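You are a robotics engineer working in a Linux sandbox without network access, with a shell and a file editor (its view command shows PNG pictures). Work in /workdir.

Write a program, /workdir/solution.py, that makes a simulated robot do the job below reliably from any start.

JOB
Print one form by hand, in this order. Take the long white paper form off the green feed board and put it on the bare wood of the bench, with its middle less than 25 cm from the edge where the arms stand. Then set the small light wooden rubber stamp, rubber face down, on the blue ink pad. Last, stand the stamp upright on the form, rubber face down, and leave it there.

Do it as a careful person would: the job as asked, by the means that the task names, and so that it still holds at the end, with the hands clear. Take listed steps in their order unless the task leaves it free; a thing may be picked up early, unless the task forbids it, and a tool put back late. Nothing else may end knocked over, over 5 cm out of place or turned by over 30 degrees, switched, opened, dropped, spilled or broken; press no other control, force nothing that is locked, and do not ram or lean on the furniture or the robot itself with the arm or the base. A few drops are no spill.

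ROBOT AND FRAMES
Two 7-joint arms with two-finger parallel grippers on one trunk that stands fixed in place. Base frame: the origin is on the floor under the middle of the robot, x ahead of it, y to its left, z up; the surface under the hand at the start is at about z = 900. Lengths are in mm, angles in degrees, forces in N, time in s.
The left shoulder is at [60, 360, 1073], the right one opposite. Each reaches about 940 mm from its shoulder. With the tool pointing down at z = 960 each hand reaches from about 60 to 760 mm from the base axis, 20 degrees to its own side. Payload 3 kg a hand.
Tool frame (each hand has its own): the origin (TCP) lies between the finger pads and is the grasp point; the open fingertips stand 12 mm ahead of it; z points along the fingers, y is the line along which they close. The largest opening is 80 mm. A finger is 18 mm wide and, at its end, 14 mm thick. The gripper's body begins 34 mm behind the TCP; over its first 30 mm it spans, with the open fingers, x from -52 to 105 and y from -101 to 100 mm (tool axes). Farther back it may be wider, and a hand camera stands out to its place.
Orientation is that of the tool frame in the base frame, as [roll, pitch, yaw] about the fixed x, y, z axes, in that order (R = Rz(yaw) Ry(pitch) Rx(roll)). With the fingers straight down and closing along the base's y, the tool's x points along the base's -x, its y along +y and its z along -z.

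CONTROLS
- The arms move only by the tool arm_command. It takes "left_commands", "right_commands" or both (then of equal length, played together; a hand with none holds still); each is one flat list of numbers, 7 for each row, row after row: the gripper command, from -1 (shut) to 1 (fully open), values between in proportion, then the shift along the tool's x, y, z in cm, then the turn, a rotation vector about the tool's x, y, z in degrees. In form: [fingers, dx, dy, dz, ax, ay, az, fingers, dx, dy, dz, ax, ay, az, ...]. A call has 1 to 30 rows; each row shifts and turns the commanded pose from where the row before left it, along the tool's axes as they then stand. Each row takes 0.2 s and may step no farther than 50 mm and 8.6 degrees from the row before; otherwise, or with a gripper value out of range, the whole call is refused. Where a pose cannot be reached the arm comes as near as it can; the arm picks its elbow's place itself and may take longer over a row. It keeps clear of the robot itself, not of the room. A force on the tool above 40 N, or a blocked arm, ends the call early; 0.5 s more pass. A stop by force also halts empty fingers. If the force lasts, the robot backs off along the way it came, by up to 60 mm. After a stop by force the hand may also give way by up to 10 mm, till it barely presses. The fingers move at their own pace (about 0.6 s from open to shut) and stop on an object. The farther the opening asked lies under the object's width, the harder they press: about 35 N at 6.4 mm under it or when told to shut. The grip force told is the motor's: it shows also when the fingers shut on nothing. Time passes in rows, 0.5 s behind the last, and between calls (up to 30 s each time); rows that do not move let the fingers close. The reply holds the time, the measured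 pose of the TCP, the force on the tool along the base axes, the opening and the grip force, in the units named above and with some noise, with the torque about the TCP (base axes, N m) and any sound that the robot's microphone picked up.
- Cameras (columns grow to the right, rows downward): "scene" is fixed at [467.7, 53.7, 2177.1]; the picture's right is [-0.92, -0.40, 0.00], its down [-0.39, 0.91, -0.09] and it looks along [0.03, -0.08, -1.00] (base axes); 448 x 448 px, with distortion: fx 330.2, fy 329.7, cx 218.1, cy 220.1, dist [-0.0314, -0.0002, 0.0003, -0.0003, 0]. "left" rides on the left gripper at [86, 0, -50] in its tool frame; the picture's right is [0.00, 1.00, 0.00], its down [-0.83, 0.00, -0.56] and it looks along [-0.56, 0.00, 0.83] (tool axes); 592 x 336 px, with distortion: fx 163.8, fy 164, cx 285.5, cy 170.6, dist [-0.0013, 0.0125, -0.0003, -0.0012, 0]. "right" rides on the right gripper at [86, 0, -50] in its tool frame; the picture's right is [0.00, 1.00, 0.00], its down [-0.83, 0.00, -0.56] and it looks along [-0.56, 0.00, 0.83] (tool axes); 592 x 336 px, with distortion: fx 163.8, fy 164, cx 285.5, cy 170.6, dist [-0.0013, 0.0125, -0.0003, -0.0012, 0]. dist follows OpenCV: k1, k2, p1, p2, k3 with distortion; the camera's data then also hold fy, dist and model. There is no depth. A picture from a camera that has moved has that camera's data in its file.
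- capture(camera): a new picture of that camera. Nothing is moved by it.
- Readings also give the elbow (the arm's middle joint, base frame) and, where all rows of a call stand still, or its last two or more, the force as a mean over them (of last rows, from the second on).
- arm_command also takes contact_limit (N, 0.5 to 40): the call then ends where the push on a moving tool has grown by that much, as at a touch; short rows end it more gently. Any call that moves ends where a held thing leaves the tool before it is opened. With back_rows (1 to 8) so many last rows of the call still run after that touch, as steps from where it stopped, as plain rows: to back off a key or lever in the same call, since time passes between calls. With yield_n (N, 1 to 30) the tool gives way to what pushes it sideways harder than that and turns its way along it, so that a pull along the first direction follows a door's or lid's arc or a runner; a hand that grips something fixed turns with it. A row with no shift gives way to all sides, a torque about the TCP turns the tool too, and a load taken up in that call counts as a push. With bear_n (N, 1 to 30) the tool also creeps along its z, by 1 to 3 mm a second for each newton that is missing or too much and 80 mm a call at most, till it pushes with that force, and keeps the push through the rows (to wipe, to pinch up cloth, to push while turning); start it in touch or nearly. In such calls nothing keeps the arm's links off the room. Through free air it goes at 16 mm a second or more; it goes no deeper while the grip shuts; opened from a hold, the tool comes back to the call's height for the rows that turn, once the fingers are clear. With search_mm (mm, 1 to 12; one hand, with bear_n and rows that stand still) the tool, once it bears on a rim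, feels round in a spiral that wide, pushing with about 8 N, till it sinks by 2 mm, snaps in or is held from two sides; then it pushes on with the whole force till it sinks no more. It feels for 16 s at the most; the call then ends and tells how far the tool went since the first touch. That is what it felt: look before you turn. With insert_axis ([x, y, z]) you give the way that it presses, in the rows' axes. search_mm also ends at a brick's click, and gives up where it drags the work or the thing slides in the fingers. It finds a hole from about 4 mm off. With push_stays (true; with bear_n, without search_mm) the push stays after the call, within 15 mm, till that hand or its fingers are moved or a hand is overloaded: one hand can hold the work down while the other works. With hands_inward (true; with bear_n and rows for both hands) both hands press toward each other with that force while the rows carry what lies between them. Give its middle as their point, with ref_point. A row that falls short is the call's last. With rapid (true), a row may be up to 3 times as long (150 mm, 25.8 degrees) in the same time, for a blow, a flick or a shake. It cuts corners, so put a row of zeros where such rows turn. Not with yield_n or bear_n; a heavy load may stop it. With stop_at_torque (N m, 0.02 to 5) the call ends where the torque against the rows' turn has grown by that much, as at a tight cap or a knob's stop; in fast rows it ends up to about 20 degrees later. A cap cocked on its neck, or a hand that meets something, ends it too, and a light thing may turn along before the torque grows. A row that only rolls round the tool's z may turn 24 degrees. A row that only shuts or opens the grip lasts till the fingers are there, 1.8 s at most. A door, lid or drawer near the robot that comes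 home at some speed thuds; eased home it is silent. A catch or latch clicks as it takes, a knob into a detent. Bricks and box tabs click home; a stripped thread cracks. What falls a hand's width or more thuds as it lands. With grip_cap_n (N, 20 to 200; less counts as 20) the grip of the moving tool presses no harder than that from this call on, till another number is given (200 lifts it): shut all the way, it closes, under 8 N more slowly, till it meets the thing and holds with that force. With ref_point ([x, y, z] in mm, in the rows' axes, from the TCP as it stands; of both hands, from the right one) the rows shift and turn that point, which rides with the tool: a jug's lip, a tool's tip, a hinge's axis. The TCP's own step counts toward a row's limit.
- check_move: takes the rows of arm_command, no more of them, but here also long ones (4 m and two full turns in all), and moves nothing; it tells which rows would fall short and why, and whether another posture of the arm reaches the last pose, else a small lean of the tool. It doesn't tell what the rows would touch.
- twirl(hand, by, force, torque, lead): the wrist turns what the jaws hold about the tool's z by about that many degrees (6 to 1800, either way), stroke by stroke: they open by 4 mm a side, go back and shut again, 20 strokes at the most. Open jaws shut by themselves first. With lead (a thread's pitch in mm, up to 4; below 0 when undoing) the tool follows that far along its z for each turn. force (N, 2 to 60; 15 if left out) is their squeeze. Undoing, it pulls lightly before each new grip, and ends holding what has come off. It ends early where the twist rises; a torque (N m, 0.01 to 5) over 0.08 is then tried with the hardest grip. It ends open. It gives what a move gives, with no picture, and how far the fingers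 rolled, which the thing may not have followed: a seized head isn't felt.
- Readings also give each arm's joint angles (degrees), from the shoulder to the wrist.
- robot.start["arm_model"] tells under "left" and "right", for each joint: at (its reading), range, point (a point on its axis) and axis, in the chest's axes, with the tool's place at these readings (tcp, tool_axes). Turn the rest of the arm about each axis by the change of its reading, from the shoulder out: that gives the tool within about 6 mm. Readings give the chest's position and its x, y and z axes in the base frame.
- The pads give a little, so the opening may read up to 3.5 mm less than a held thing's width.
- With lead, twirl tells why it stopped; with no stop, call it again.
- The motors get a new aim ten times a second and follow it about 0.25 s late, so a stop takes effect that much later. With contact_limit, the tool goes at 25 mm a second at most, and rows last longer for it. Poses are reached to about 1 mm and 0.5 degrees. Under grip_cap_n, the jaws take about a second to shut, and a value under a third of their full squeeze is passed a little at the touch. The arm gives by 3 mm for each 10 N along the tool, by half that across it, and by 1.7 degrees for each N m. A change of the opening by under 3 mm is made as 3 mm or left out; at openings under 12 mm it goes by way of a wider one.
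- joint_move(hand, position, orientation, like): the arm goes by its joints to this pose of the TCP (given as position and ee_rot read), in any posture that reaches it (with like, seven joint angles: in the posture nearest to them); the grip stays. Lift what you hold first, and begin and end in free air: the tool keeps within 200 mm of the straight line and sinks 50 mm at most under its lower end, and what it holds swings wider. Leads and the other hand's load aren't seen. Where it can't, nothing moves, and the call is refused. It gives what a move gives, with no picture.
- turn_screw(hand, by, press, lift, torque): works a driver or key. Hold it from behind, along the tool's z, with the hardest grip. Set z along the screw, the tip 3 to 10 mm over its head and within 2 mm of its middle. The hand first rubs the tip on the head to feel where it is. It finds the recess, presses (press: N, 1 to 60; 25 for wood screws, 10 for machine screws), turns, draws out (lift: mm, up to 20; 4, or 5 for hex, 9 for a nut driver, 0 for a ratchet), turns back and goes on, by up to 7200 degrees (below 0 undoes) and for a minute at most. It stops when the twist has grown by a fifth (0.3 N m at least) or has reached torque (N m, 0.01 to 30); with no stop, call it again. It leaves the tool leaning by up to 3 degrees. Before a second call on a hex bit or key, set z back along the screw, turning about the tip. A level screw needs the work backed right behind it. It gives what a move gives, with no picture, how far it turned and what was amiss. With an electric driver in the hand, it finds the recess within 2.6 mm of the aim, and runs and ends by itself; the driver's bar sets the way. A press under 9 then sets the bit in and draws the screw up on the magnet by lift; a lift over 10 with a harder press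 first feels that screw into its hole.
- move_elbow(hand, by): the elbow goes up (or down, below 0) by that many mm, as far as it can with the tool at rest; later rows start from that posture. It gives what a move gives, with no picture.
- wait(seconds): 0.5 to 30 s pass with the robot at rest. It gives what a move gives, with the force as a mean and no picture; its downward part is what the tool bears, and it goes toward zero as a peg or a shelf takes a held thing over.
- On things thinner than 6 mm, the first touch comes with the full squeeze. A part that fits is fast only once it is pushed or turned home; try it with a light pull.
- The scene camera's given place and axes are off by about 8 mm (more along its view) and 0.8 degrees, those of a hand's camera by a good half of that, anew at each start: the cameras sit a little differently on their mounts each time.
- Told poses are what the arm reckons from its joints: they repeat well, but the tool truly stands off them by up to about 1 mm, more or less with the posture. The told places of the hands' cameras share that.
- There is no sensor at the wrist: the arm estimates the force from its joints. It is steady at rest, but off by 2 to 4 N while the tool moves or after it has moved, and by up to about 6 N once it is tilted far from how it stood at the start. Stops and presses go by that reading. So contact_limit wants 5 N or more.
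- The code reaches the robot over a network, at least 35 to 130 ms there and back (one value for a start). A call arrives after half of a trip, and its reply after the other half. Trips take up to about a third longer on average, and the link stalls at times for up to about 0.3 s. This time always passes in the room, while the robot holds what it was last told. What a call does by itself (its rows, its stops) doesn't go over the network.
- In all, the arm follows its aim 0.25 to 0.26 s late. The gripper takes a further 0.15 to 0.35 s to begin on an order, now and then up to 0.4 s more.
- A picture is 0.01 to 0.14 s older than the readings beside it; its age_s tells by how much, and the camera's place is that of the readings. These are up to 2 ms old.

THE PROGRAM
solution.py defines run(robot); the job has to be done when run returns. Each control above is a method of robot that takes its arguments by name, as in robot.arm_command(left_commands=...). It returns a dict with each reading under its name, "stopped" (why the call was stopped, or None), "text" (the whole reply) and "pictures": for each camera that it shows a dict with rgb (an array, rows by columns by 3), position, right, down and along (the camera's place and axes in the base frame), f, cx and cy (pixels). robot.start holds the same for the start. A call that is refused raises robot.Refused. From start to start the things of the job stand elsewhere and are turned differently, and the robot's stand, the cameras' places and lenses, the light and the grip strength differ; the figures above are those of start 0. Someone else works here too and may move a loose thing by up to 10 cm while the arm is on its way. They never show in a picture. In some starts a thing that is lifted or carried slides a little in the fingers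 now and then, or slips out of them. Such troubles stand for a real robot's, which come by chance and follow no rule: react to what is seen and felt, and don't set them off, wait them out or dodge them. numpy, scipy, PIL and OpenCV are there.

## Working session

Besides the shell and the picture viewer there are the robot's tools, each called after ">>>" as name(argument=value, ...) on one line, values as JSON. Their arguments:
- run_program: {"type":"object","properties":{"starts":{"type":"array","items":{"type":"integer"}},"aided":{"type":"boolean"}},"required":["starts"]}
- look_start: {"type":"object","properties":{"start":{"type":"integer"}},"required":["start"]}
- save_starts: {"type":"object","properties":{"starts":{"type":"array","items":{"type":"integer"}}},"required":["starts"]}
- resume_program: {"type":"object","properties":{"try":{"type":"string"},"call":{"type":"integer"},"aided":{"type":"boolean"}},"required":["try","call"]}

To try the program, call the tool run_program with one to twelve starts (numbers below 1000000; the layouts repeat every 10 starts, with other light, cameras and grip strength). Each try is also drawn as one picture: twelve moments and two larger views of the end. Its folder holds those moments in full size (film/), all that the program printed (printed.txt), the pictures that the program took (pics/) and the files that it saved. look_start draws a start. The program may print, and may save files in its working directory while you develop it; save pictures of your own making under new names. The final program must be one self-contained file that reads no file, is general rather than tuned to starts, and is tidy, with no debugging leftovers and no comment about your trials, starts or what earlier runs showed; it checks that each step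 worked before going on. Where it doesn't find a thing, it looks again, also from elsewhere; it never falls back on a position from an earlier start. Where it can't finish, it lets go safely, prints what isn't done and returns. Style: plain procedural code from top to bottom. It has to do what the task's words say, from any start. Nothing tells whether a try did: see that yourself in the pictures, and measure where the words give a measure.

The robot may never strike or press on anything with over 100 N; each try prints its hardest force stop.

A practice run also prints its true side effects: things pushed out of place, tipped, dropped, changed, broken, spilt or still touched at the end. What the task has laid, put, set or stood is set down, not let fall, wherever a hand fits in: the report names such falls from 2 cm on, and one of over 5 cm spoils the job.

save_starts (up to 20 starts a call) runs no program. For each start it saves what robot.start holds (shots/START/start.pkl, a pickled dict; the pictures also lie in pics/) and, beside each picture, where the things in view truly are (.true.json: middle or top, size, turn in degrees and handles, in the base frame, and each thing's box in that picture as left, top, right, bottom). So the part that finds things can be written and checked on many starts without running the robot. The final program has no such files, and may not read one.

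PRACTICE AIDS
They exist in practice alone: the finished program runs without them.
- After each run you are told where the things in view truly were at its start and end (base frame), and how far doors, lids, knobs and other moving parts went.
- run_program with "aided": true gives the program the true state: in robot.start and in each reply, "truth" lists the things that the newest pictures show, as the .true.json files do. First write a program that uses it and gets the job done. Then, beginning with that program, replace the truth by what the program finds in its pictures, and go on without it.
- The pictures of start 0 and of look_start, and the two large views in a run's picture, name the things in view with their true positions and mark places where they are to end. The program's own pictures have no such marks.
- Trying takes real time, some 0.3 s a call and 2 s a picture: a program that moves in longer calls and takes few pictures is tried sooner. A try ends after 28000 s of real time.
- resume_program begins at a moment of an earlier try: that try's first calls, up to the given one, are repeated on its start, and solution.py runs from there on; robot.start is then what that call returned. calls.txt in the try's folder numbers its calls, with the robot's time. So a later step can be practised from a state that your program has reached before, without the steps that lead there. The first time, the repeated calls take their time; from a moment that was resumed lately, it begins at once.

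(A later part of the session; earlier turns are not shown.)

View /workdir/dev/m_a.png

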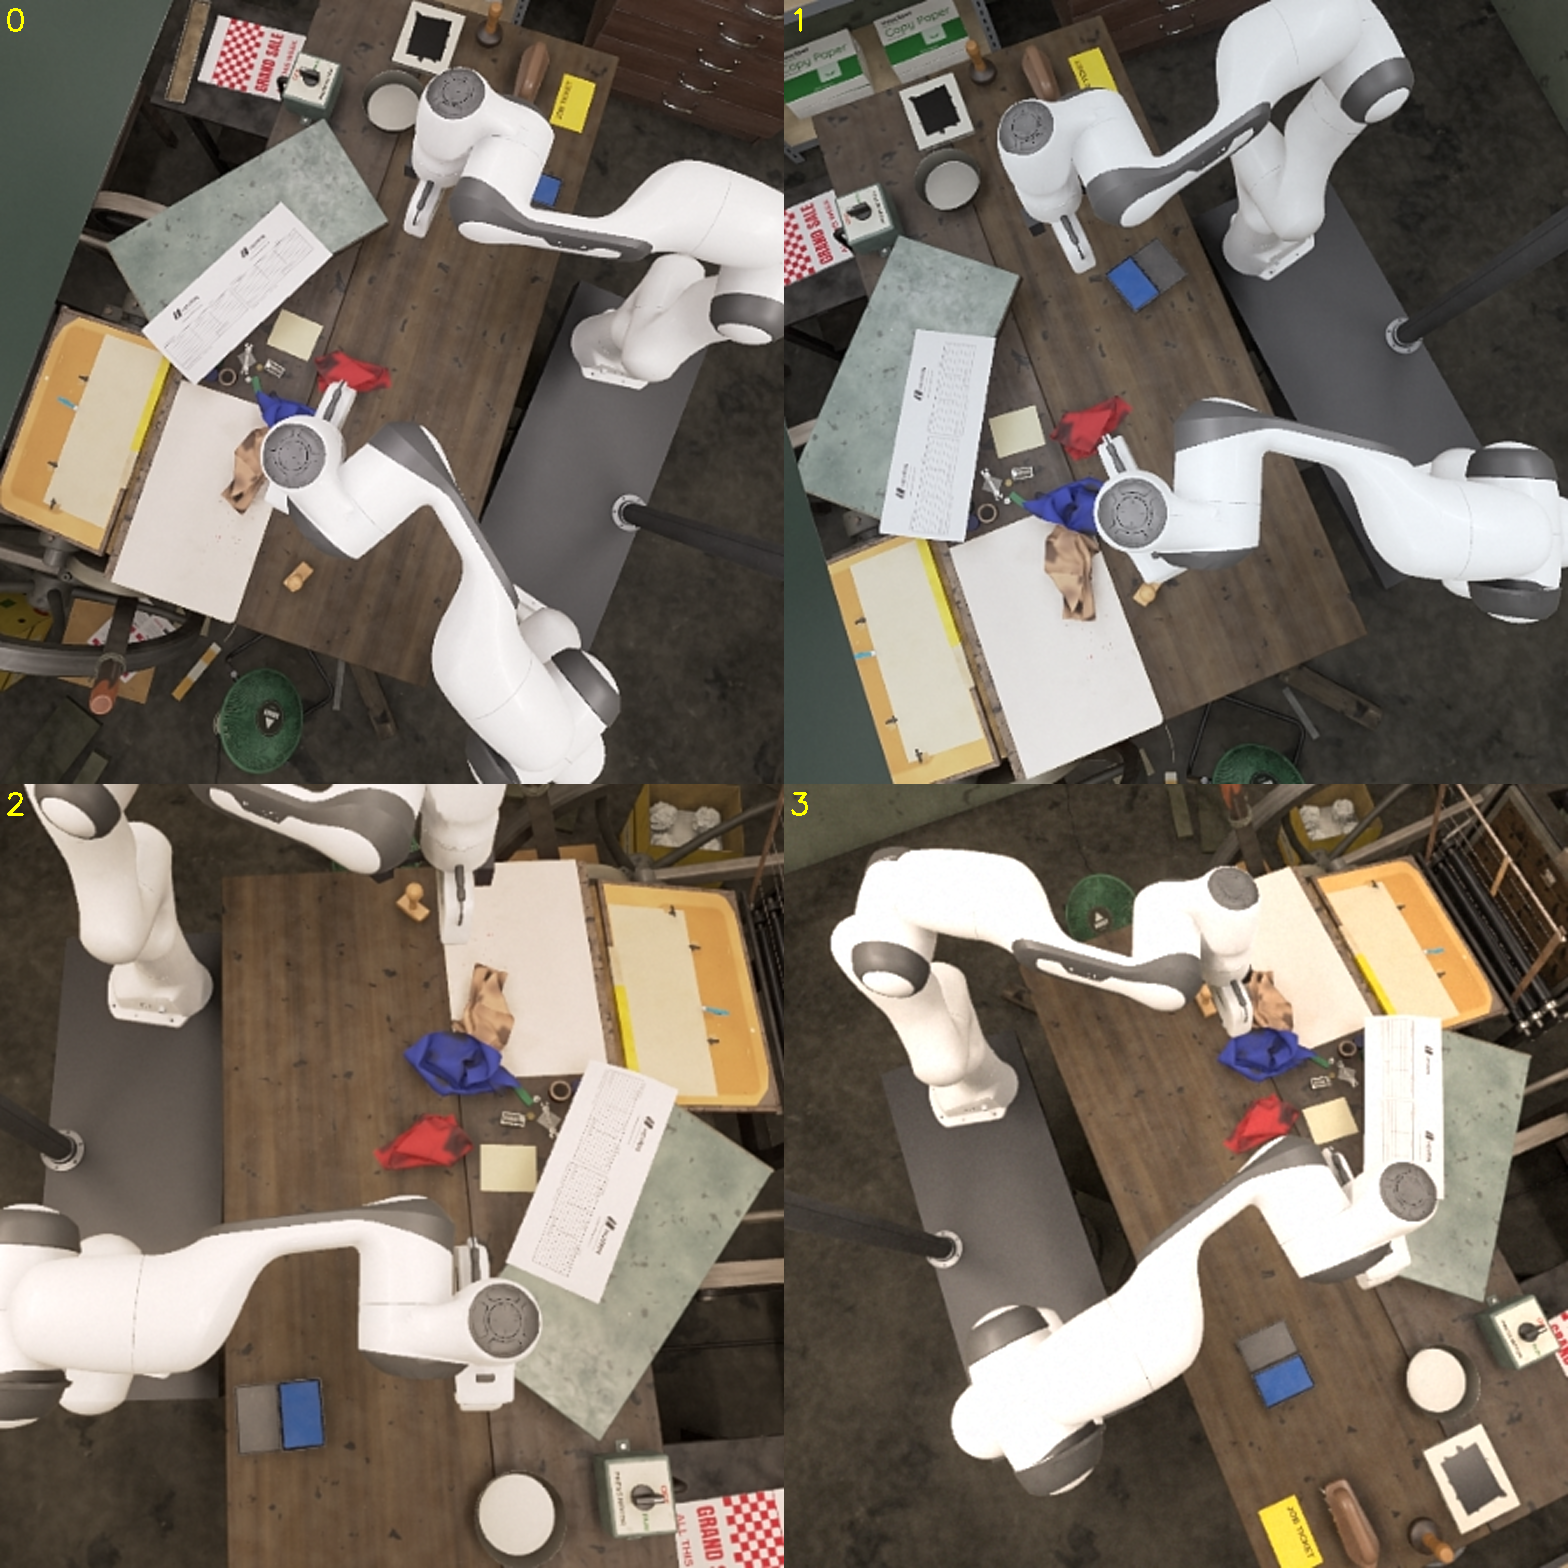

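View /workdir/dev/m_b.png

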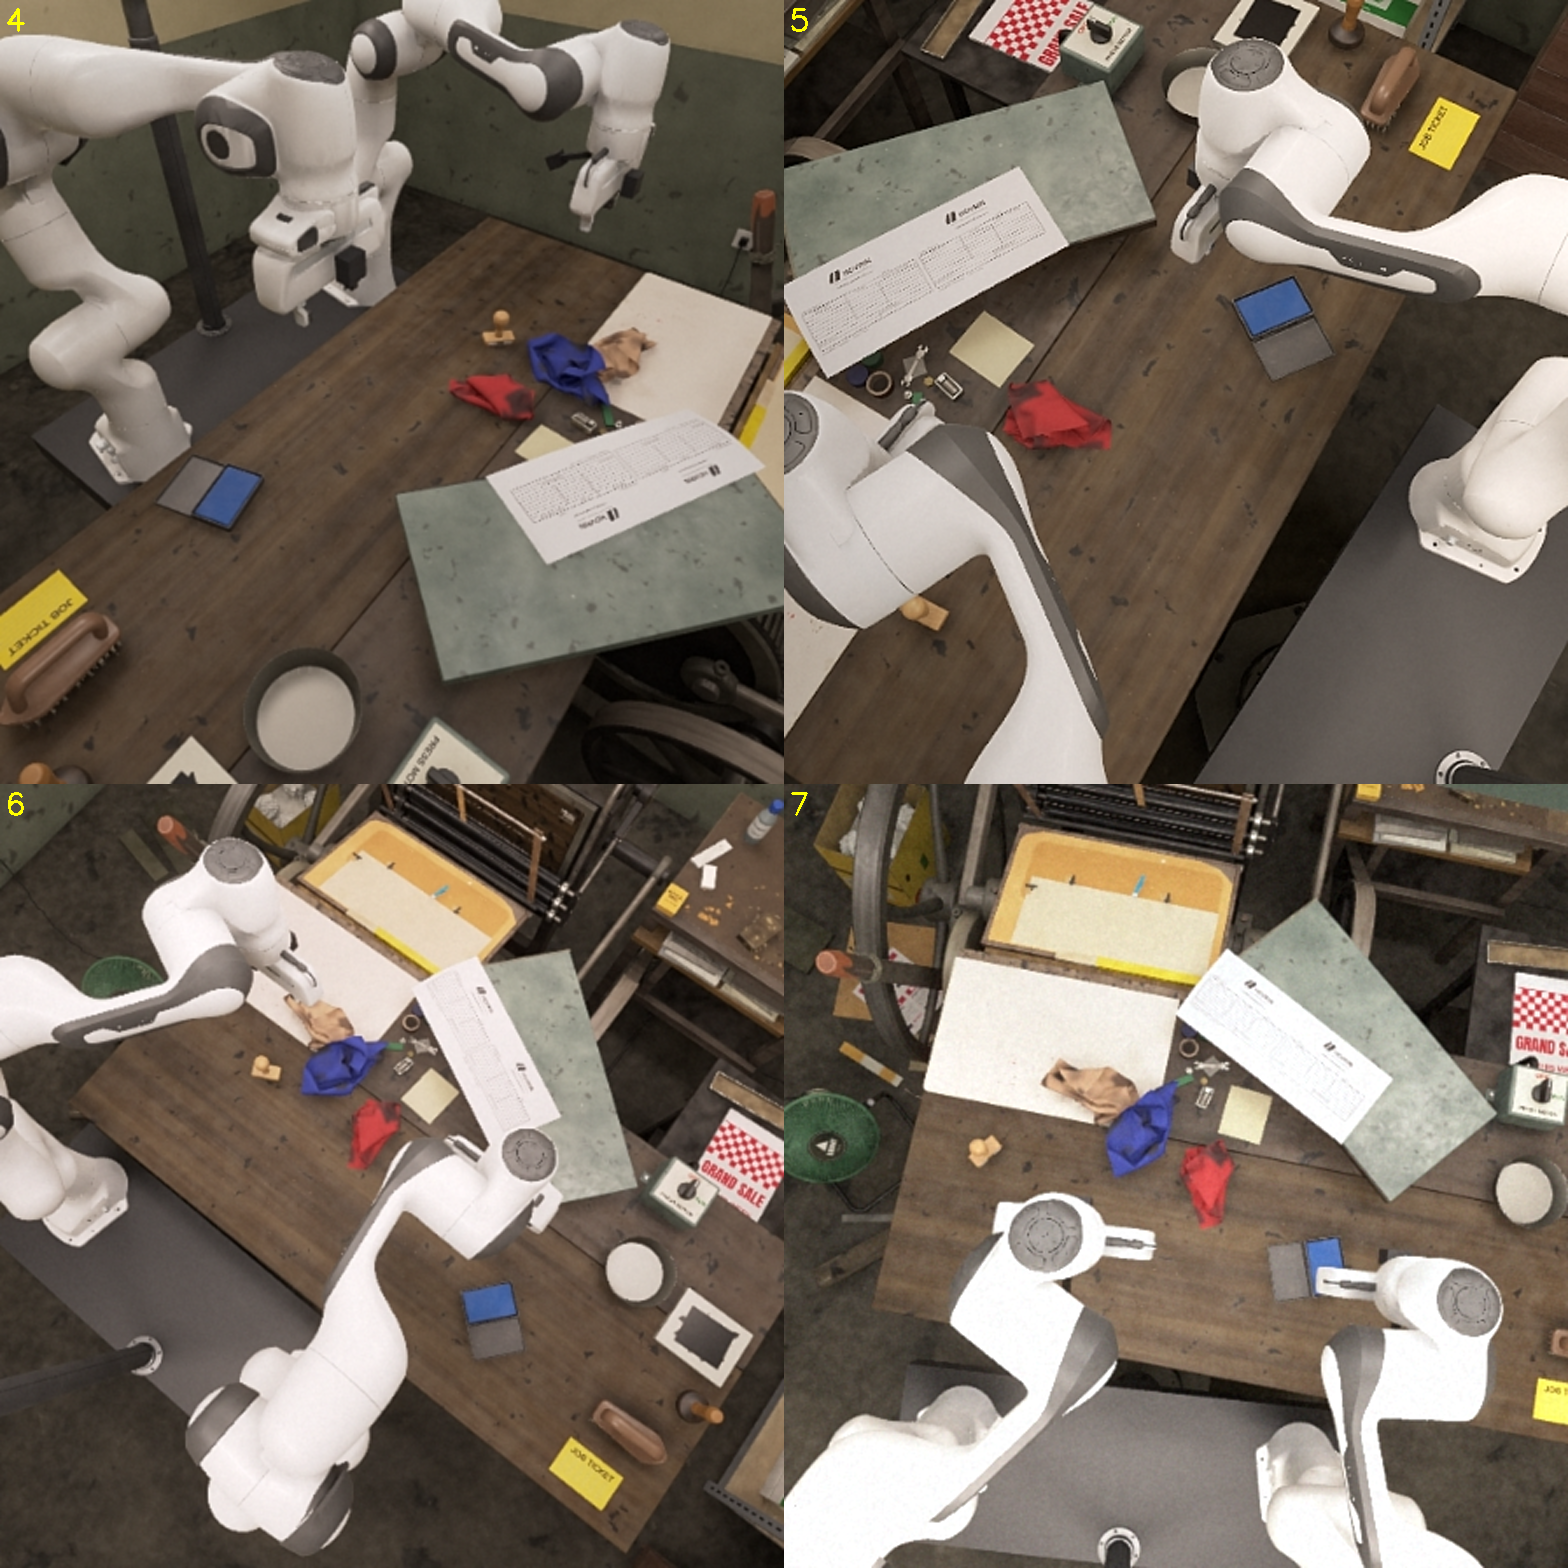

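View /workdir/dev/m_c.png

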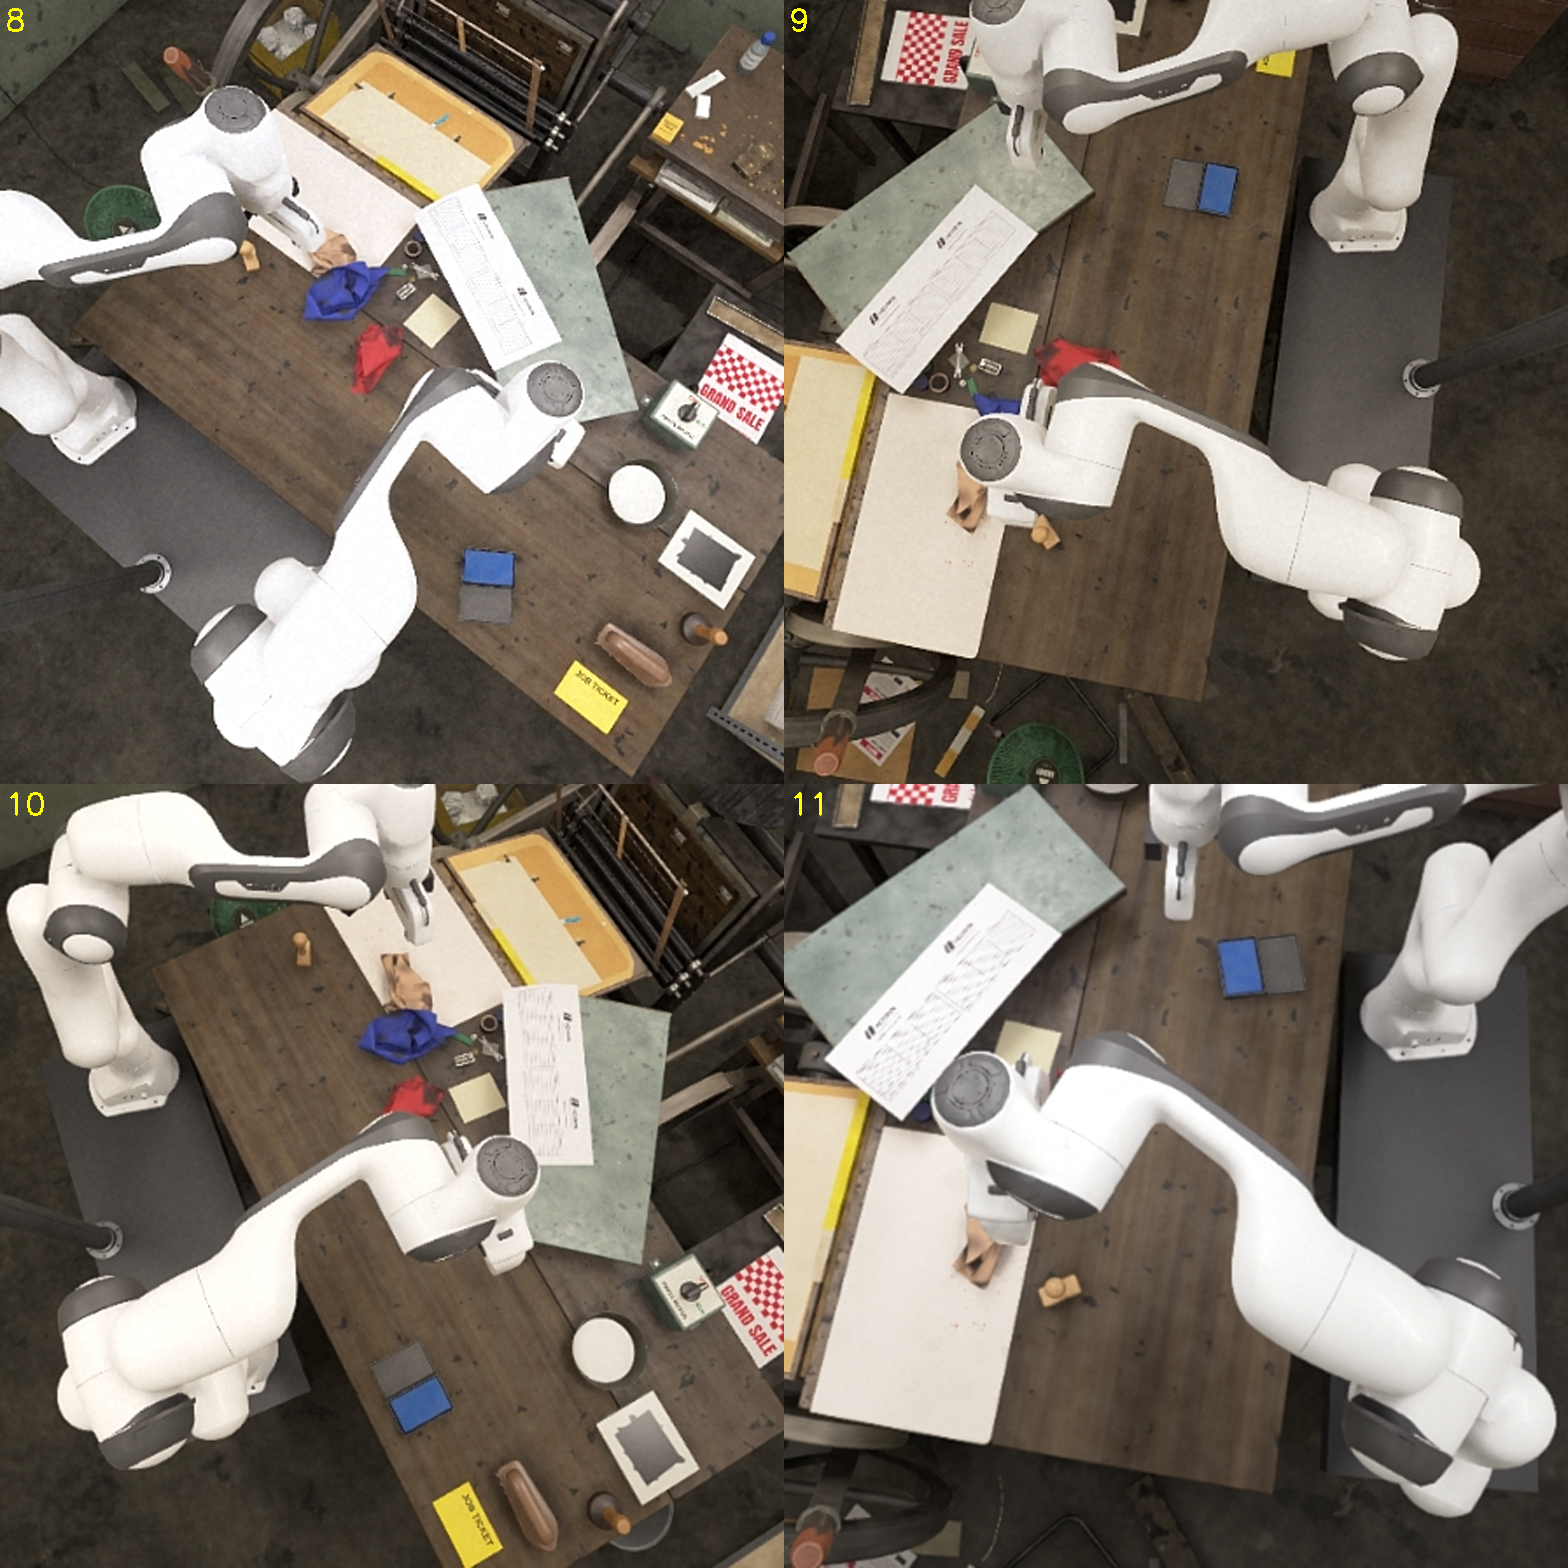

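```bash
cd /workdir; python - <<'E'
import json,pickle
for s in range(20):
    st=pickle.load(open(f'shots/{s}/start.pkl','rb'))
    T={}
    for c in ('scene','left','right'):
        for t in json.load(open(f'shots/{s}/pics/000_{c}.true.json'))['things']:
            T.setdefault(t['name'],t)
    print(s, st['left_position'],st['right_position'], st['pictures']['scene']['position'], st['chest position'])
    if s>11: continue
    for n in ('overtime form','front bench strip','rubber stamp','stamp pad','ink pad'):
        t=T.get(n)
        if t: print('   ',n,{k:v for k,v in t.items() if k in('centre','top','own_corners','size','yaw','handles')})
    print('    others',[n for n in T])
E
```

```text
0 [546.1, 118.9, 1279.6] [550.2, -347.3, 1237.6] [ 467.7   53.7 2177.1] [0.1, 0.1, 1073.0]
    overtime form {'centre': [867.0, -87.0, 985.0], 'own_corners': [[873.0, 126.0, 964.0], [715.0, -240.0, 986.0], [862.0, -302.0, 987.0], [1018.0, 66.0, 986.0]]}
    front bench strip {'top': [347.0, -44.0, 900.0], 'size': [1120.0, 240.0], 'yaw': -85.0}
    rubber stamp {'centre': [513.0, 415.0, 939.0], 'size': [62.0, 32.0, 78.0], 'yaw': -110.0, 'handles': [[513.0, 415.0, 961.0]]}
    stamp pad {'top': [373.0, -588.0, 914.0], 'size': [96.0, 58.0], 'yaw': 5.0}
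    ink pad {'centre': [370.0, -552.0, 908.0], 'size': [110.0, 144.0, 16.0], 'yaw': 5.0}
    others ['overtime form', 'front bench strip', 'rubber stamp', 'stamp pad', 'rag', 'numbering head', 'plastic spacer', 'ink pad']
1 [548.4, 83.7, 1273.8] [471.7, -377.0, 1230.0] [ 511.    78.8 2165. ] [-0.1, -0.0, 1072.9]
    overtime form {'centre': [858.0, -215.0, 985.0], 'own_corners': [[901.0, -5.0, 964.0], [683.0, -340.0, 986.0], [818.0, -426.0, 987.0], [1033.0, -89.0, 986.0]]}
    front bench strip {'top': [353.0, -85.0, 900.0], 'size': [1120.0, 240.0], 'yaw': -94.0}
    rubber stamp {'centre': [626.0, 235.0, 939.0], 'size': [62.0, 32.0, 78.0], 'yaw': -152.0, 'handles': [[626.0, 235.0, 961.0]]}
    stamp pad {'top': [381.0, -346.0, 914.0], 'size': [96.0, 58.0], 'yaw': 102.0}
    ink pad {'centre': [346.0, -354.0, 908.0], 'size': [110.0, 144.0, 16.0], 'yaw': 102.0}
    others ['overtime form', 'front bench strip', 'rubber stamp', 'stamp pad', 'ink pad', 'rag']
2 [580.2, 190.8, 1275.8] [581.8, -385.9, 1178.2] [ 467.  -408.  2122.1] [-0.1, -0.1, 1073.1]
    overtime form {'centre': [838.0, -139.0, 985.0], 'own_corners': [[858.0, 73.0, 964.0], [677.0, -282.0, 986.0], [820.0, -354.0, 987.0], [999.0, 4.0, 986.0]]}
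    front bench strip {'top': [322.0, -63.0, 900.0], 'size': [1120.0, 240.0], 'yaw': -88.0}
    rubber stamp {'centre': [561.0, 426.0, 939.0], 'size': [62.0, 32.0, 78.0], 'yaw': 136.0, 'handles': [[561.0, 426.0, 961.0]]}
    stamp pad {'top': [337.0, -511.0, 914.0], 'size': [96.0, 58.0], 'yaw': 94.0}
    ink pad {'centre': [301.0, -514.0, 908.0], 'size': [110.0, 144.0, 16.0], 'yaw': 94.0}
    others ['overtime form', 'front bench strip', 'rubber stamp', 'stamp pad', 'feed board', 'rag', 'ink pad', 'wash dish', 'packing board', 'press switch', 'plastic spacer', 'numbering head plunger', 'numbering head', 'bolt']
3 [562.0, 157.3, 1187.3] [577.9, -292.6, 1224.0] [ 295.  -314.  2117.3] [-0.1, -0.0, 1073.0]
    overtime form {'centre': [895.0, -103.0, 985.0], 'own_corners': [[915.0, 110.0, 964.0], [734.0, -246.0, 986.0], [877.0, -317.0, 987.0], [1055.0, 41.0, 986.0]]}
    front bench strip {'top': [379.0, -28.0, 900.0], 'size': [1120.0, 240.0], 'yaw': -88.0}
    rubber stamp {'centre': [613.0, 293.0, 939.0], 'size': [62.0, 32.0, 78.0], 'yaw': 93.0, 'handles': [[613.0, 293.0, 961.0]]}
    stamp pad {'top': [450.0, -531.0, 914.0], 'size': [96.0, 58.0], 'yaw': 2.0}
    ink pad {'centre': [449.0, -495.0, 908.0], 'size': [110.0, 144.0, 16.0], 'yaw': 2.0}
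    others ['overtime form', 'front bench strip', 'rubber stamp', 'stamp pad', 'rag', 'numbering head', 'plastic spacer', 'ink pad', 'packing board', 'tape roll', 'small spanner', 'lead spacer', 'feed board']
4 [642.9, 265.8, 1209.1] [479.1, -241.5, 1254.8] [ 926.9 -711.7 1727.1] [0.2, 0.0, 1073.0]
    overtime form {'centre': [876.0, -39.0, 985.0], 'own_corners': [[905.0, 172.0, 964.0], [709.0, -175.0, 986.0], [849.0, -253.0, 987.0], [1042.0, 97.0, 986.0]]}
    front bench strip {'top': [363.0, 58.0, 900.0], 'size': [1120.0, 240.0], 'yaw': -91.0}
    rubber stamp {'centre': [524.0, 203.0, 939.0], 'size': [62.0, 32.0, 78.0], 'yaw': 45.0, 'handles': [[524.0, 203.0, 961.0]]}
    stamp pad {'top': [374.0, -403.0, 914.0], 'size': [96.0, 58.0], 'yaw': 105.0}
    ink pad {'centre': [340.0, -413.0, 908.0], 'size': [110.0, 144.0, 16.0], 'yaw': 105.0}
    others ['overtime form', 'front bench strip', 'rubber stamp', 'stamp pad', 'rag', 'plastic spacer', 'numbering head', 'brass plug', 'tape roll', 'small spanner', 'lead spacer', 'ink pad', 'bottle cap', 'packing board']
5 [596.8, 178.1, 1271.3] [536.6, -349.7, 1182.9] [ 275.7  153.9 2128.2] [0.2, 0.2, 1072.9]
    overtime form {'centre': [908.0, -125.0, 985.0], 'own_corners': [[916.0, 88.0, 964.0], [755.0, -277.0, 986.0], [902.0, -340.0, 987.0], [1060.0, 27.0, 986.0]]}
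    front bench strip {'top': [388.0, -79.0, 900.0], 'size': [1120.0, 240.0], 'yaw': -85.0}
    rubber stamp {'centre': [602.0, 260.0, 939.0], 'size': [62.0, 32.0, 78.0], 'yaw': -171.0, 'handles': [[602.0, 260.0, 961.0]]}
    stamp pad {'top': [463.0, -403.0, 914.0], 'size': [96.0, 58.0], 'yaw': 59.0}
    ink pad {'centre': [432.0, -385.0, 908.0], 'size': [110.0, 144.0, 16.0], 'yaw': 59.0}
    others ['overtime form', 'front bench strip', 'rubber stamp', 'stamp pad', 'ink pad', 'rag', 'plastic spacer', 'packing board', 'numbering head']
6 [596.2, 122.3, 1248.9] [543.5, -376.2, 1181.5] [ 322.8 -333.5 2144.5] [-0.2, -0.1, 1072.9]
    overtime form {'centre': [829.0, -195.0, 985.0], 'own_corners': [[852.0, 17.0, 964.0], [665.0, -335.0, 986.0], [807.0, -409.0, 987.0], [992.0, -55.0, 986.0]]}
    front bench strip {'top': [314.0, -110.0, 900.0], 'size': [1120.0, 240.0], 'yaw': -89.0}
    rubber stamp {'centre': [515.0, 161.0, 939.0], 'size': [62.0, 32.0, 78.0], 'yaw': 118.0, 'handles': [[515.0, 161.0, 961.0]]}
    stamp pad {'top': [419.0, -529.0, 914.0], 'size': [96.0, 58.0], 'yaw': 139.0}
    ink pad {'centre': [395.0, -556.0, 908.0], 'size': [110.0, 144.0, 16.0], 'yaw': 139.0}
    others ['overtime form', 'front bench strip', 'rubber stamp', 'stamp pad', 'rag', 'ink pad', 'feed board', 'packing board', 'plastic spacer', 'numbering head plunger', 'numbering head', 'brass plug', 'tape roll', 'small spanner']
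7 [474.4, 100.1, 1279.6] [452.3, -330.3, 1214.5] [ 4.7870e+02 -8.0000e-01  2.1759e+03] [0.0, 0.1, 1072.8]
    overtime form {'centre': [873.0, -202.0, 985.0], 'own_corners': [[917.0, 7.0, 964.0], [697.0, -326.0, 986.0], [831.0, -413.0, 987.0], [1049.0, -78.0, 986.0]]}
    front bench strip {'top': [369.0, -69.0, 900.0], 'size': [1120.0, 240.0], 'yaw': -95.0}
    rubber stamp {'centre': [618.0, 345.0, 939.0], 'size': [62.0, 32.0, 78.0], 'yaw': -40.0, 'handles': [[618.0, 345.0, 961.0]]}
    stamp pad {'top': [469.0, -336.0, 914.0], 'size': [96.0, 58.0], 'yaw': 14.0}
    ink pad {'centre': [460.0, -301.0, 908.0], 'size': [110.0, 144.0, 16.0], 'yaw': 14.0}
    others ['overtime form', 'front bench strip', 'rubber stamp', 'stamp pad', 'ink pad', 'rag']
8 [534.9, 93.5, 1268.7] [512.2, -405.9, 1204.3] [ 284.6 -345.7 2140.6] [-0.0, 0.1, 1073.1]
    overtime form {'centre': [806.0, -197.0, 985.0], 'own_corners': [[830.0, 15.0, 964.0], [642.0, -337.0, 986.0], [784.0, -411.0, 987.0], [970.0, -57.0, 986.0]]}
    front bench strip {'top': [292.0, -111.0, 900.0], 'size': [1120.0, 240.0], 'yaw': -89.0}
    rubber stamp {'centre': [538.0, 258.0, 939.0], 'size': [62.0, 32.0, 78.0], 'yaw': 56.0, 'handles': [[538.0, 258.0, 961.0]]}
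    stamp pad {'top': [324.0, -573.0, 914.0], 'size': [96.0, 58.0], 'yaw': 123.0}
    ink pad {'centre': [294.0, -592.0, 908.0], 'size': [110.0, 144.0, 16.0], 'yaw': 123.0}
    others ['overtime form', 'front bench strip', 'rubber stamp', 'stamp pad', 'rag', 'feed board', 'ink pad', 'packing board', 'plastic spacer', 'numbering head']
9 [569.0, 295.8, 1195.1] [660.8, -231.5, 1195.8] [ 386.3  293.9 2160.2] [0.1, 0.2, 1073.0]
    overtime form {'centre': [859.0, 9.0, 985.0], 'own_corners': [[894.0, 220.0, 964.0], [689.0, -122.0, 986.0], [827.0, -203.0, 987.0], [1030.0, 141.0, 986.0]]}
    front bench strip {'top': [350.0, 120.0, 900.0], 'size': [1120.0, 240.0], 'yaw': -92.0}
    rubber stamp {'centre': [591.0, 438.0, 939.0], 'size': [62.0, 32.0, 78.0], 'yaw': -47.0, 'handles': [[591.0, 438.0, 961.0]]}
    stamp pad {'top': [356.0, -299.0, 914.0], 'size': [96.0, 58.0], 'yaw': -93.0}
    ink pad {'centre': [392.0, -301.0, 908.0], 'size': [110.0, 144.0, 16.0], 'yaw': -93.0}
    others ['overtime form', 'front bench strip', 'rubber stamp', 'stamp pad', 'rag', 'feed board', 'numbering head', 'numbering head plunger', 'plastic spacer', 'bolt', 'brass plug', 'press switch', 'wash dish', 'ink pad']
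10 [657.2, 203.0, 1233.8] [553.2, -320.7, 1218.8] [ 365.1 -419.6 2107.1] [-0.2, 0.0, 1072.7]
    overtime form {'centre': [867.0, -87.0, 985.0], 'own_corners': [[873.0, 126.0, 964.0], [715.0, -240.0, 986.0], [862.0, -302.0, 987.0], [1018.0, 66.0, 986.0]]}
    front bench strip {'top': [347.0, -44.0, 900.0], 'size': [1120.0, 240.0], 'yaw': -85.0}
    rubber stamp {'centre': [513.0, 415.0, 939.0], 'size': [62.0, 32.0, 78.0], 'yaw': -110.0, 'handles': [[513.0, 415.0, 961.0]]}
    stamp pad {'top': [373.0, -588.0, 914.0], 'size': [96.0, 58.0], 'yaw': 5.0}
    others ['overtime form', 'front bench strip', 'rubber stamp', 'stamp pad', 'rag', 'plastic spacer', 'numbering head', 'tape roll', 'brass plug', 'small spanner', 'bottle cap', 'lead spacer', 'packing board']
11 [631.6, 110.5, 1223.3] [483.0, -339.2, 1178.6] [ 446.7  309.8 2100.2] [0.1, 0.0, 1072.8]
    overtime form {'centre': [858.0, -215.0, 985.0], 'own_corners': [[901.0, -6.0, 964.0], [683.0, -340.0, 986.0], [817.0, -426.0, 987.0], [1033.0, -90.0, 986.0]]}
    front bench strip {'top': [353.0, -85.0, 900.0], 'size': [1120.0, 240.0], 'yaw': -94.0}
    rubber stamp {'centre': [626.0, 235.0, 939.0], 'size': [62.0, 32.0, 78.0], 'yaw': -152.0, 'handles': [[626.0, 235.0, 961.0]]}
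    stamp pad {'top': [381.0, -346.0, 914.0], 'size': [96.0, 58.0], 'yaw': 102.0}
    ink pad {'centre': [346.0, -354.0, 908.0], 'size': [110.0, 144.0, 16.0], 'yaw': 102.0}
    others ['overtime form', 'front bench strip', 'rubber stamp', 'stamp pad', 'ink pad', 'rag', 'plastic spacer', 'numbering head', 'packing board', 'tape roll', 'small spanner', 'lead spacer', 'bottle cap', 'feed board']
12 [653.8, 134.4, 1194.1] [423.4, -310.4, 1173.9] [ 842.1  -55.2 2108.3] [-0.1, -0.1, 1072.9]
13 [500.3, 163.3, 1224.7] [499.8, -309.4, 1245.7] [ 732.3 -399.7 2088.4] [-0.0, -0.0, 1072.8]
14 [624.7, 252.2, 1231.3] [526.7, -215.8, 1245.0] [ 243.9 -200.  2117.9] [0.1, -0.2, 1073.0]
15 [613.4, 184.3, 1181.3] [569.8, -284.5, 1182.6] [ 195.3 -244.3 2114.4] [-0.1, 0.0, 1072.9]
16 [484.8, 23.2, 1280.2] [455.8, -366.1, 1251.7] [ 316.6 -303.4 2149.8] [-0.1, 0.0, 1072.8]
17 [591.1, 169.4, 1276.2] [601.4, -301.8, 1269.5] [ 319.1  192.8 2128.3] [0.1, -0.0, 1072.9]
18 [576.3, 76.8, 1265.2] [483.4, -482.5, 1201.7] [ 148.5 -386.  2104.8] [-0.2, 0.1, 1073.0]
19 [474.4, 265.9, 1211.6] [644.4, -265.4, 1172.9] [ 387.9  188.8 2172.7] [-0.2, 0.0, 1073.0]
```

```bash
cd /workdir; python - <<'E'
import json,pickle,numpy as np
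seen=set()
for s in range(20):
    T={}
    for c in ('scene','left','right'):
        for t in json.load(open(f'shots/{s}/pics/000_{c}.true.json'))['things']:
            T.setdefault(t['name'],t)
    b=T['front bench strip']; a=np.radians(b['yaw']+90)
    R=np.array([[np.cos(a),-np.sin(a)],[np.sin(a),np.cos(a)]]); o=np.array(b['top'][:2])-R[:,0]*120
    f=lambda p:np.round((np.array(p[:2])-o)@R).astype(int).tolist()
    if s<10: print(s,'edge',o.round(),b['yaw']+90,'form',[f(p) for p in T['overtime form']['own_corners']],'stamp',f(T['rubber stamp']['centre']),'pad',f(T['stamp pad']['top']))
    for n,t in T.items():
        if n not in seen and n not in('overtime form','rag','rubber stamp','stamp pad','ink pad'):
            seen.add(n); print('      ',n,f(t.get('centre',t.get('top'))),t.get('size'),t['yaw']-b['yaw']-90,t.get('foot_top_z'),t.get('top',[0,0,0])[2], [k for k in t if k not in('name','centre','top','size','yaw','tilt','foot_top_z','box')])
E
python - <<'E'
import pickle,numpy as np,cv2
ims=[]
for s,c in ((2,'right'),(9,'right'),(4,'left'),(3,'left')):
    st=pickle.load(open(f'/workdir/shots/{s}/start.pkl','rb'))
    ims.append(cv2.resize(st['pictures'][c]['rgb'][:,:,::-1],None,fx=1.3,fy=1.3,interpolation=cv2.INTER_CUBIC))
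    p=st['pictures'][c]; print(p['f'],p['cx'],p['cy'],p['rgb'].shape)
cv2.imwrite('/workdir/dev/m.png',np.vstack([np.hstack(ims[:2]),np.hstack(ims[2:])]))
E
```

```text
0 edge [227. -54.] 5.0 form [[659, 124], [470, -227], [611, -302], [798, 51]] stamp [325, 443] pad [98, -544]
       front bench strip [120, 0] [1120.0, 240.0] -90.0 None 900.0 []
       numbering head [521, 35] [22.0, 42.0, 23.0] -102.0 [900.0, 923.0] 0 []
       plastic spacer [545, 88] [52.0, 15.0, 6.0] -56.0 [900.0, 906.0] 0 []
1 edge [233. -77.] -4.0 form [[661, 118], [467, -231], [608, -308], [799, 43]] stamp [370, 338] pad [166, -258]
2 edge [202. -67.] 2.0 form [[660, 117], [467, -231], [608, -308], [799, 43]] stamp [376, 480] pad [119, -448]
163.8 285.5 170.6 (336, 592, 3)
163.8 285.5 170.6 (336, 592, 3)
163.8 285.5 170.6 (336, 592, 3)
163.8 285.5 170.6 (336, 592, 3)Traceback (most recent call last):
  File "<stdin>", line 14, in <module>
KeyError: 'yaw'
```

View /workdir/dev/m.png

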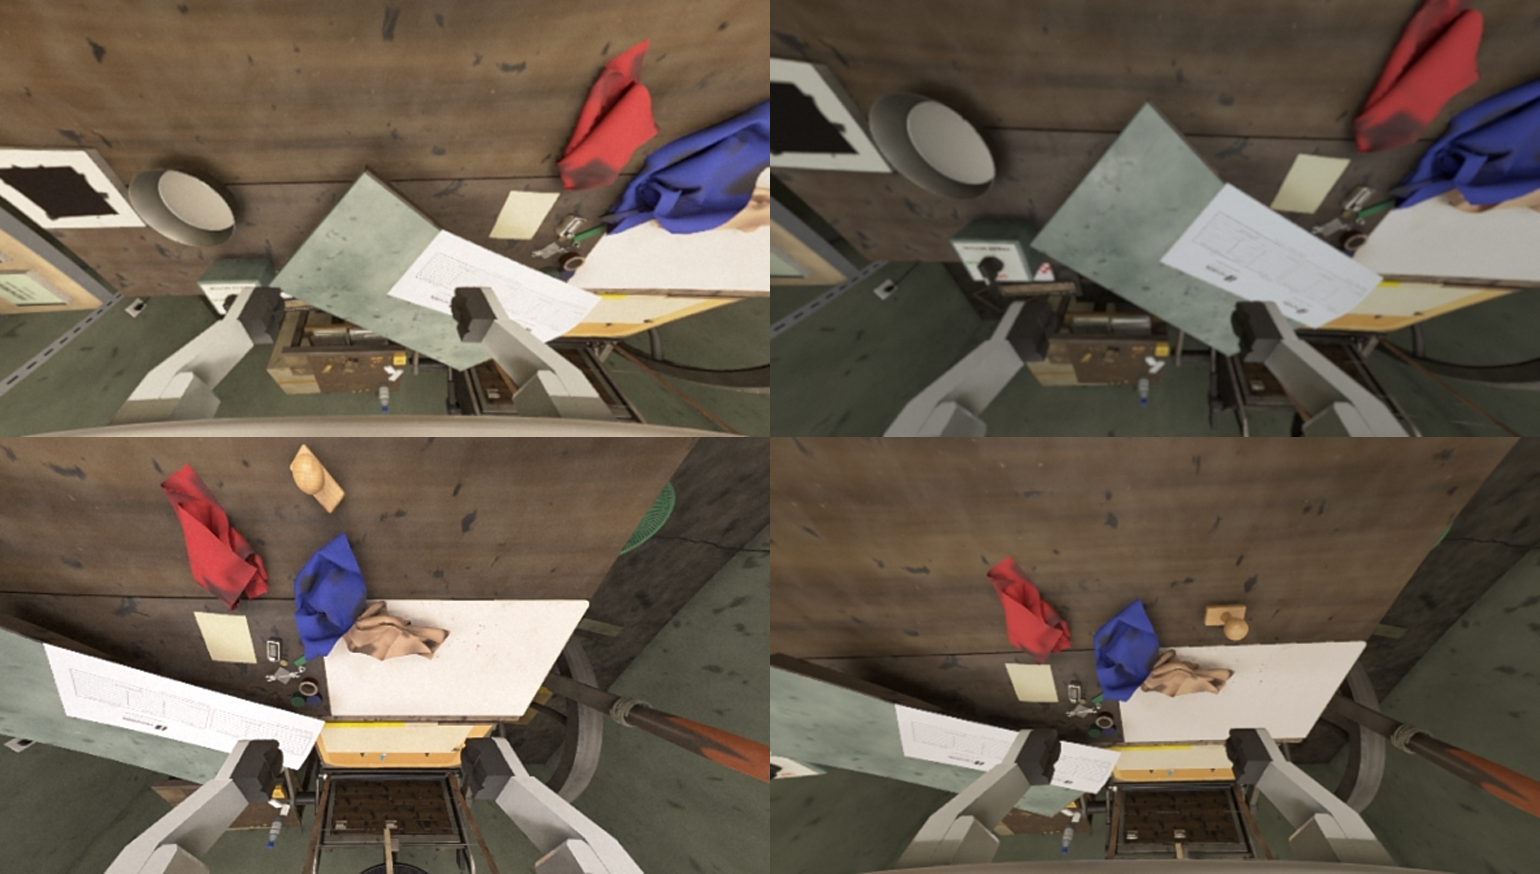

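```bash
cd /workdir; python - <<'E'
import json,pickle,numpy as np
seen=set()
for s in range(20):
    T={}
    for c in ('scene','left','right'):
        for t in json.load(open(f'shots/{s}/pics/000_{c}.true.json'))['things']:
            T.setdefault(t['name'],t)
    b=T['front bench strip']; a=np.radians(b['yaw']+90)
    R=np.array([[np.cos(a),-np.sin(a)],[np.sin(a),np.cos(a)]]); o=np.array(b['top'][:2])-R[:,0]*120
    f=lambda p:np.round((np.array(p[:2])-o)@R).astype(int).tolist()
    if s<10: print(s,'edge',o.round(),b['yaw']+90,'form',[f(p) for p in T['overtime form']['own_corners']],'stamp',f(T['rubber stamp']['centre']),'pad',f(T['stamp pad']['top']),f(T['ink pad']['centre']),T['ink pad']['yaw']-b['yaw']-90)
    for n,t in T.items():
        if n not in seen and n not in('overtime form','rag','rubber stamp','stamp pad','ink pad'):
            seen.add(n)
            if 'yaw' in t: print('      ',n,f(t.get('centre',t.get('top'))),t.get('size'),t['yaw']-b['yaw']-90,t.get('foot_top_z'),t.get('top',[0,0,0])[2], [k for k in t if k not in('name','centre','top','size','yaw','tilt','foot_top_z','box')])
            else: print('      ',t)
E
cat > dev/ortho.py <<'E'
import pickle,numpy as np,cv2,json
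def project(p,P):
    d=np.asarray(P,float)-p['position']
    z=d@p['along']; x=d@p['right']/z; y=d@p['down']/z
    k1,k2,p1,p2,k3=p['dist']; r=x*x+y*y; g=1+k1*r+k2*r*r+k3*r**3
    return np.stack([p['cx']+p['f']*(x*g+2*p1*x*y+p2*(r+2*x*x)),p['cy']+p['fy']*(y*g+p1*(r+2*y*y)+2*p2*x*y)],-1),z
def ortho(p,z,x0,x1,y0,y1,res):
    X,Y=np.meshgrid(np.arange(x1,x0,-res),np.arange(y1,y0,-res),indexing='ij')
    uv,d=project(p,np.stack([X,Y,np.full_like(X,z)],-1).astype(float))
    uv[d<10]=-10
    return cv2.remap(p['rgb'],uv[...,0].astype('f4'),uv[...,1].astype('f4'),cv2.INTER_CUBIC)
E
python - <<'E'
import sys; sys.path.insert(0,'/workdir/dev')
from ortho import *
ims=[]
for s,c in ((1,'scene'),(7,'scene')):
    st=pickle.load(open(f'/workdir/shots/{s}/start.pkl','rb'))
    im=ortho(st['pictures'][c],986,500,1200,-700,100,1.)[:,:,::-1].copy()
    for x in range(500,1200,100): cv2.line(im,(0,1200-x),(800,1200-x),(0,0,255)); cv2.putText(im,str(x),(0,1200-x),0,.5,(0,255,255))
    for y in range(-700,100,100): cv2.line(im,(100-y,0),(100-y,700),(0,0,255)); cv2.putText(im,str(y),(100-y,15),0,.5,(0,255,255))
    ims.append(im)
cv2.imwrite('/workdir/dev/m.png',np.hstack(ims))
E
```

```text
0 edge [227. -54.] 5.0 form [[659, 124], [470, -227], [611, -302], [798, 51]] stamp [325, 443] pad [98, -544] [99, -508] 0.0
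       front bench strip [120, 0] [1120.0, 240.0] -90.0 None 900.0 []
       numbering head [521, 35] [22.0, 42.0, 23.0] -102.0 [900.0, 923.0] 0 []
       plastic spacer [545, 88] [52.0, 15.0, 6.0] -56.0 [900.0, 906.0] 0 []
1 edge [233. -77.] -4.0 form [[661, 118], [467, -231], [608, -308], [799, 43]] stamp [370, 338] pad [166, -258] [132, -269] 106.0
2 edge [202. -67.] 2.0 form [[660, 117], [467, -231], [608, -308], [799, 43]] stamp [376, 480] pad [119, -448] [83, -450] 92.0
       {'name': 'feed board', 'centre': [865.0, -265.0, 975.0], 'handles': [[697.0, -476.0, 976.0]], 'moves': 'turns', 'axis': [0.0, 0.0, 1.0], 'pivot': [829.0, -314.0, 985.0], 'now': -0.0, 'shut_open': [0.0, 35.0], 'box': [282, 181, 442, 376]}
       wash dish [456, -627] [144.0, 140.0, 39.0] -90.0 [900.0, 939.0] 0 []
       {'name': 'packing board', 'centre': [710.0, -105.0, 902.0], 'corners': [[762.0, -65.0, 900.0], [662.0, -59.0, 900.0], [657.0, -144.0, 900.0], [757.0, -150.0, 900.0]], 'top_z': 903.0, 'own_corners': [[662.0, -59.0, 900.0], [657.0, -144.0, 900.0], [757.0, -150.0, 900.0], [762.0, -65.0, 900.0]], 'lies_open': 1.0, 'box': [274, 206, 306, 233]}
       {'name': 'press switch', 'centre': [865.0, -648.0, 978.0], 'moves': 'turns', 'axis': [0.0, 0.0, -1.0], 'pivot': [864.0, -648.0, 966.0], 'now': 0.0, 'shut_open': [0.0, 90.0], 'box': [360, 400, 380, 415]}
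       {'name': 'numbering head plunger', 'centre': [736.0, -20.0, 920.0], 'moves': 'slides', 'axis': [0.0, 0.0, -1.0], 'now': -0.0, 'shut_open': [0.0, 2.0]}
       bolt [572, 71] [14.0, 12.0, 12.0] -90.0 [900.0, 912.0] 0 []
3 edge [259. -32.] 2.0 form [[660, 119], [467, -230], [608, -306], [798, 45]] stamp [365, 313] pad [173, -505] [174, -469] 0.0
       tape roll [614, 82] [38.0, 38.0, 18.0] -90.0 [900.0, 918.0] 0 []
       small spanner [589, 31] [70.0, 16.0, 3.0] -80.0 [904.0, 907.0] 0 []
       lead spacer [589, 31] [34.0, 30.0, 4.0] -40.0 [900.0, 904.0] 0 []
4 edge [243.  60.] -1.0 form [[660, 123], [470, -227], [611, -302], [798, 51]] stamp [278, 148] pad [139, -461] [105, -471] 106.0
       brass plug [556, 44] [16.0, 14.0, 6.0] -70.0 [900.0, 906.0] 0 []
       bottle cap [651, 91] [34.0, 33.0, 14.0] -90.0 [900.0, 914.0] 0 []
5 edge [268. -89.] 5.0 form [[661, 120], [468, -229], [609, -305], [799, 47]] stamp [363, 319] pad [166, -329] [137, -309] 54.0
6 edge [ 194. -112.] 1.0 form [[660, 118], [467, -231], [608, -308], [799, 43]] stamp [326, 267] pad [218, -421] [193, -447] 138.0
7 edge [249. -59.] -5.0 form [[659, 123], [469, -227], [610, -302], [798, 50]] stamp [332, 434] pad [243, -257] [231, -223] 19.0
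8 edge [ 172. -113.] 1.0 form [[660, 117], [466, -232], [607, -309], [799, 42]] stamp [372, 365] pad [144, -462] [114, -481] 122.0
9 edge [230. 124.] -2.0 form [[660, 119], [467, -230], [608, -306], [799, 45]] stamp [350, 326] pad [141, -419] [177, -419] -91.0
```

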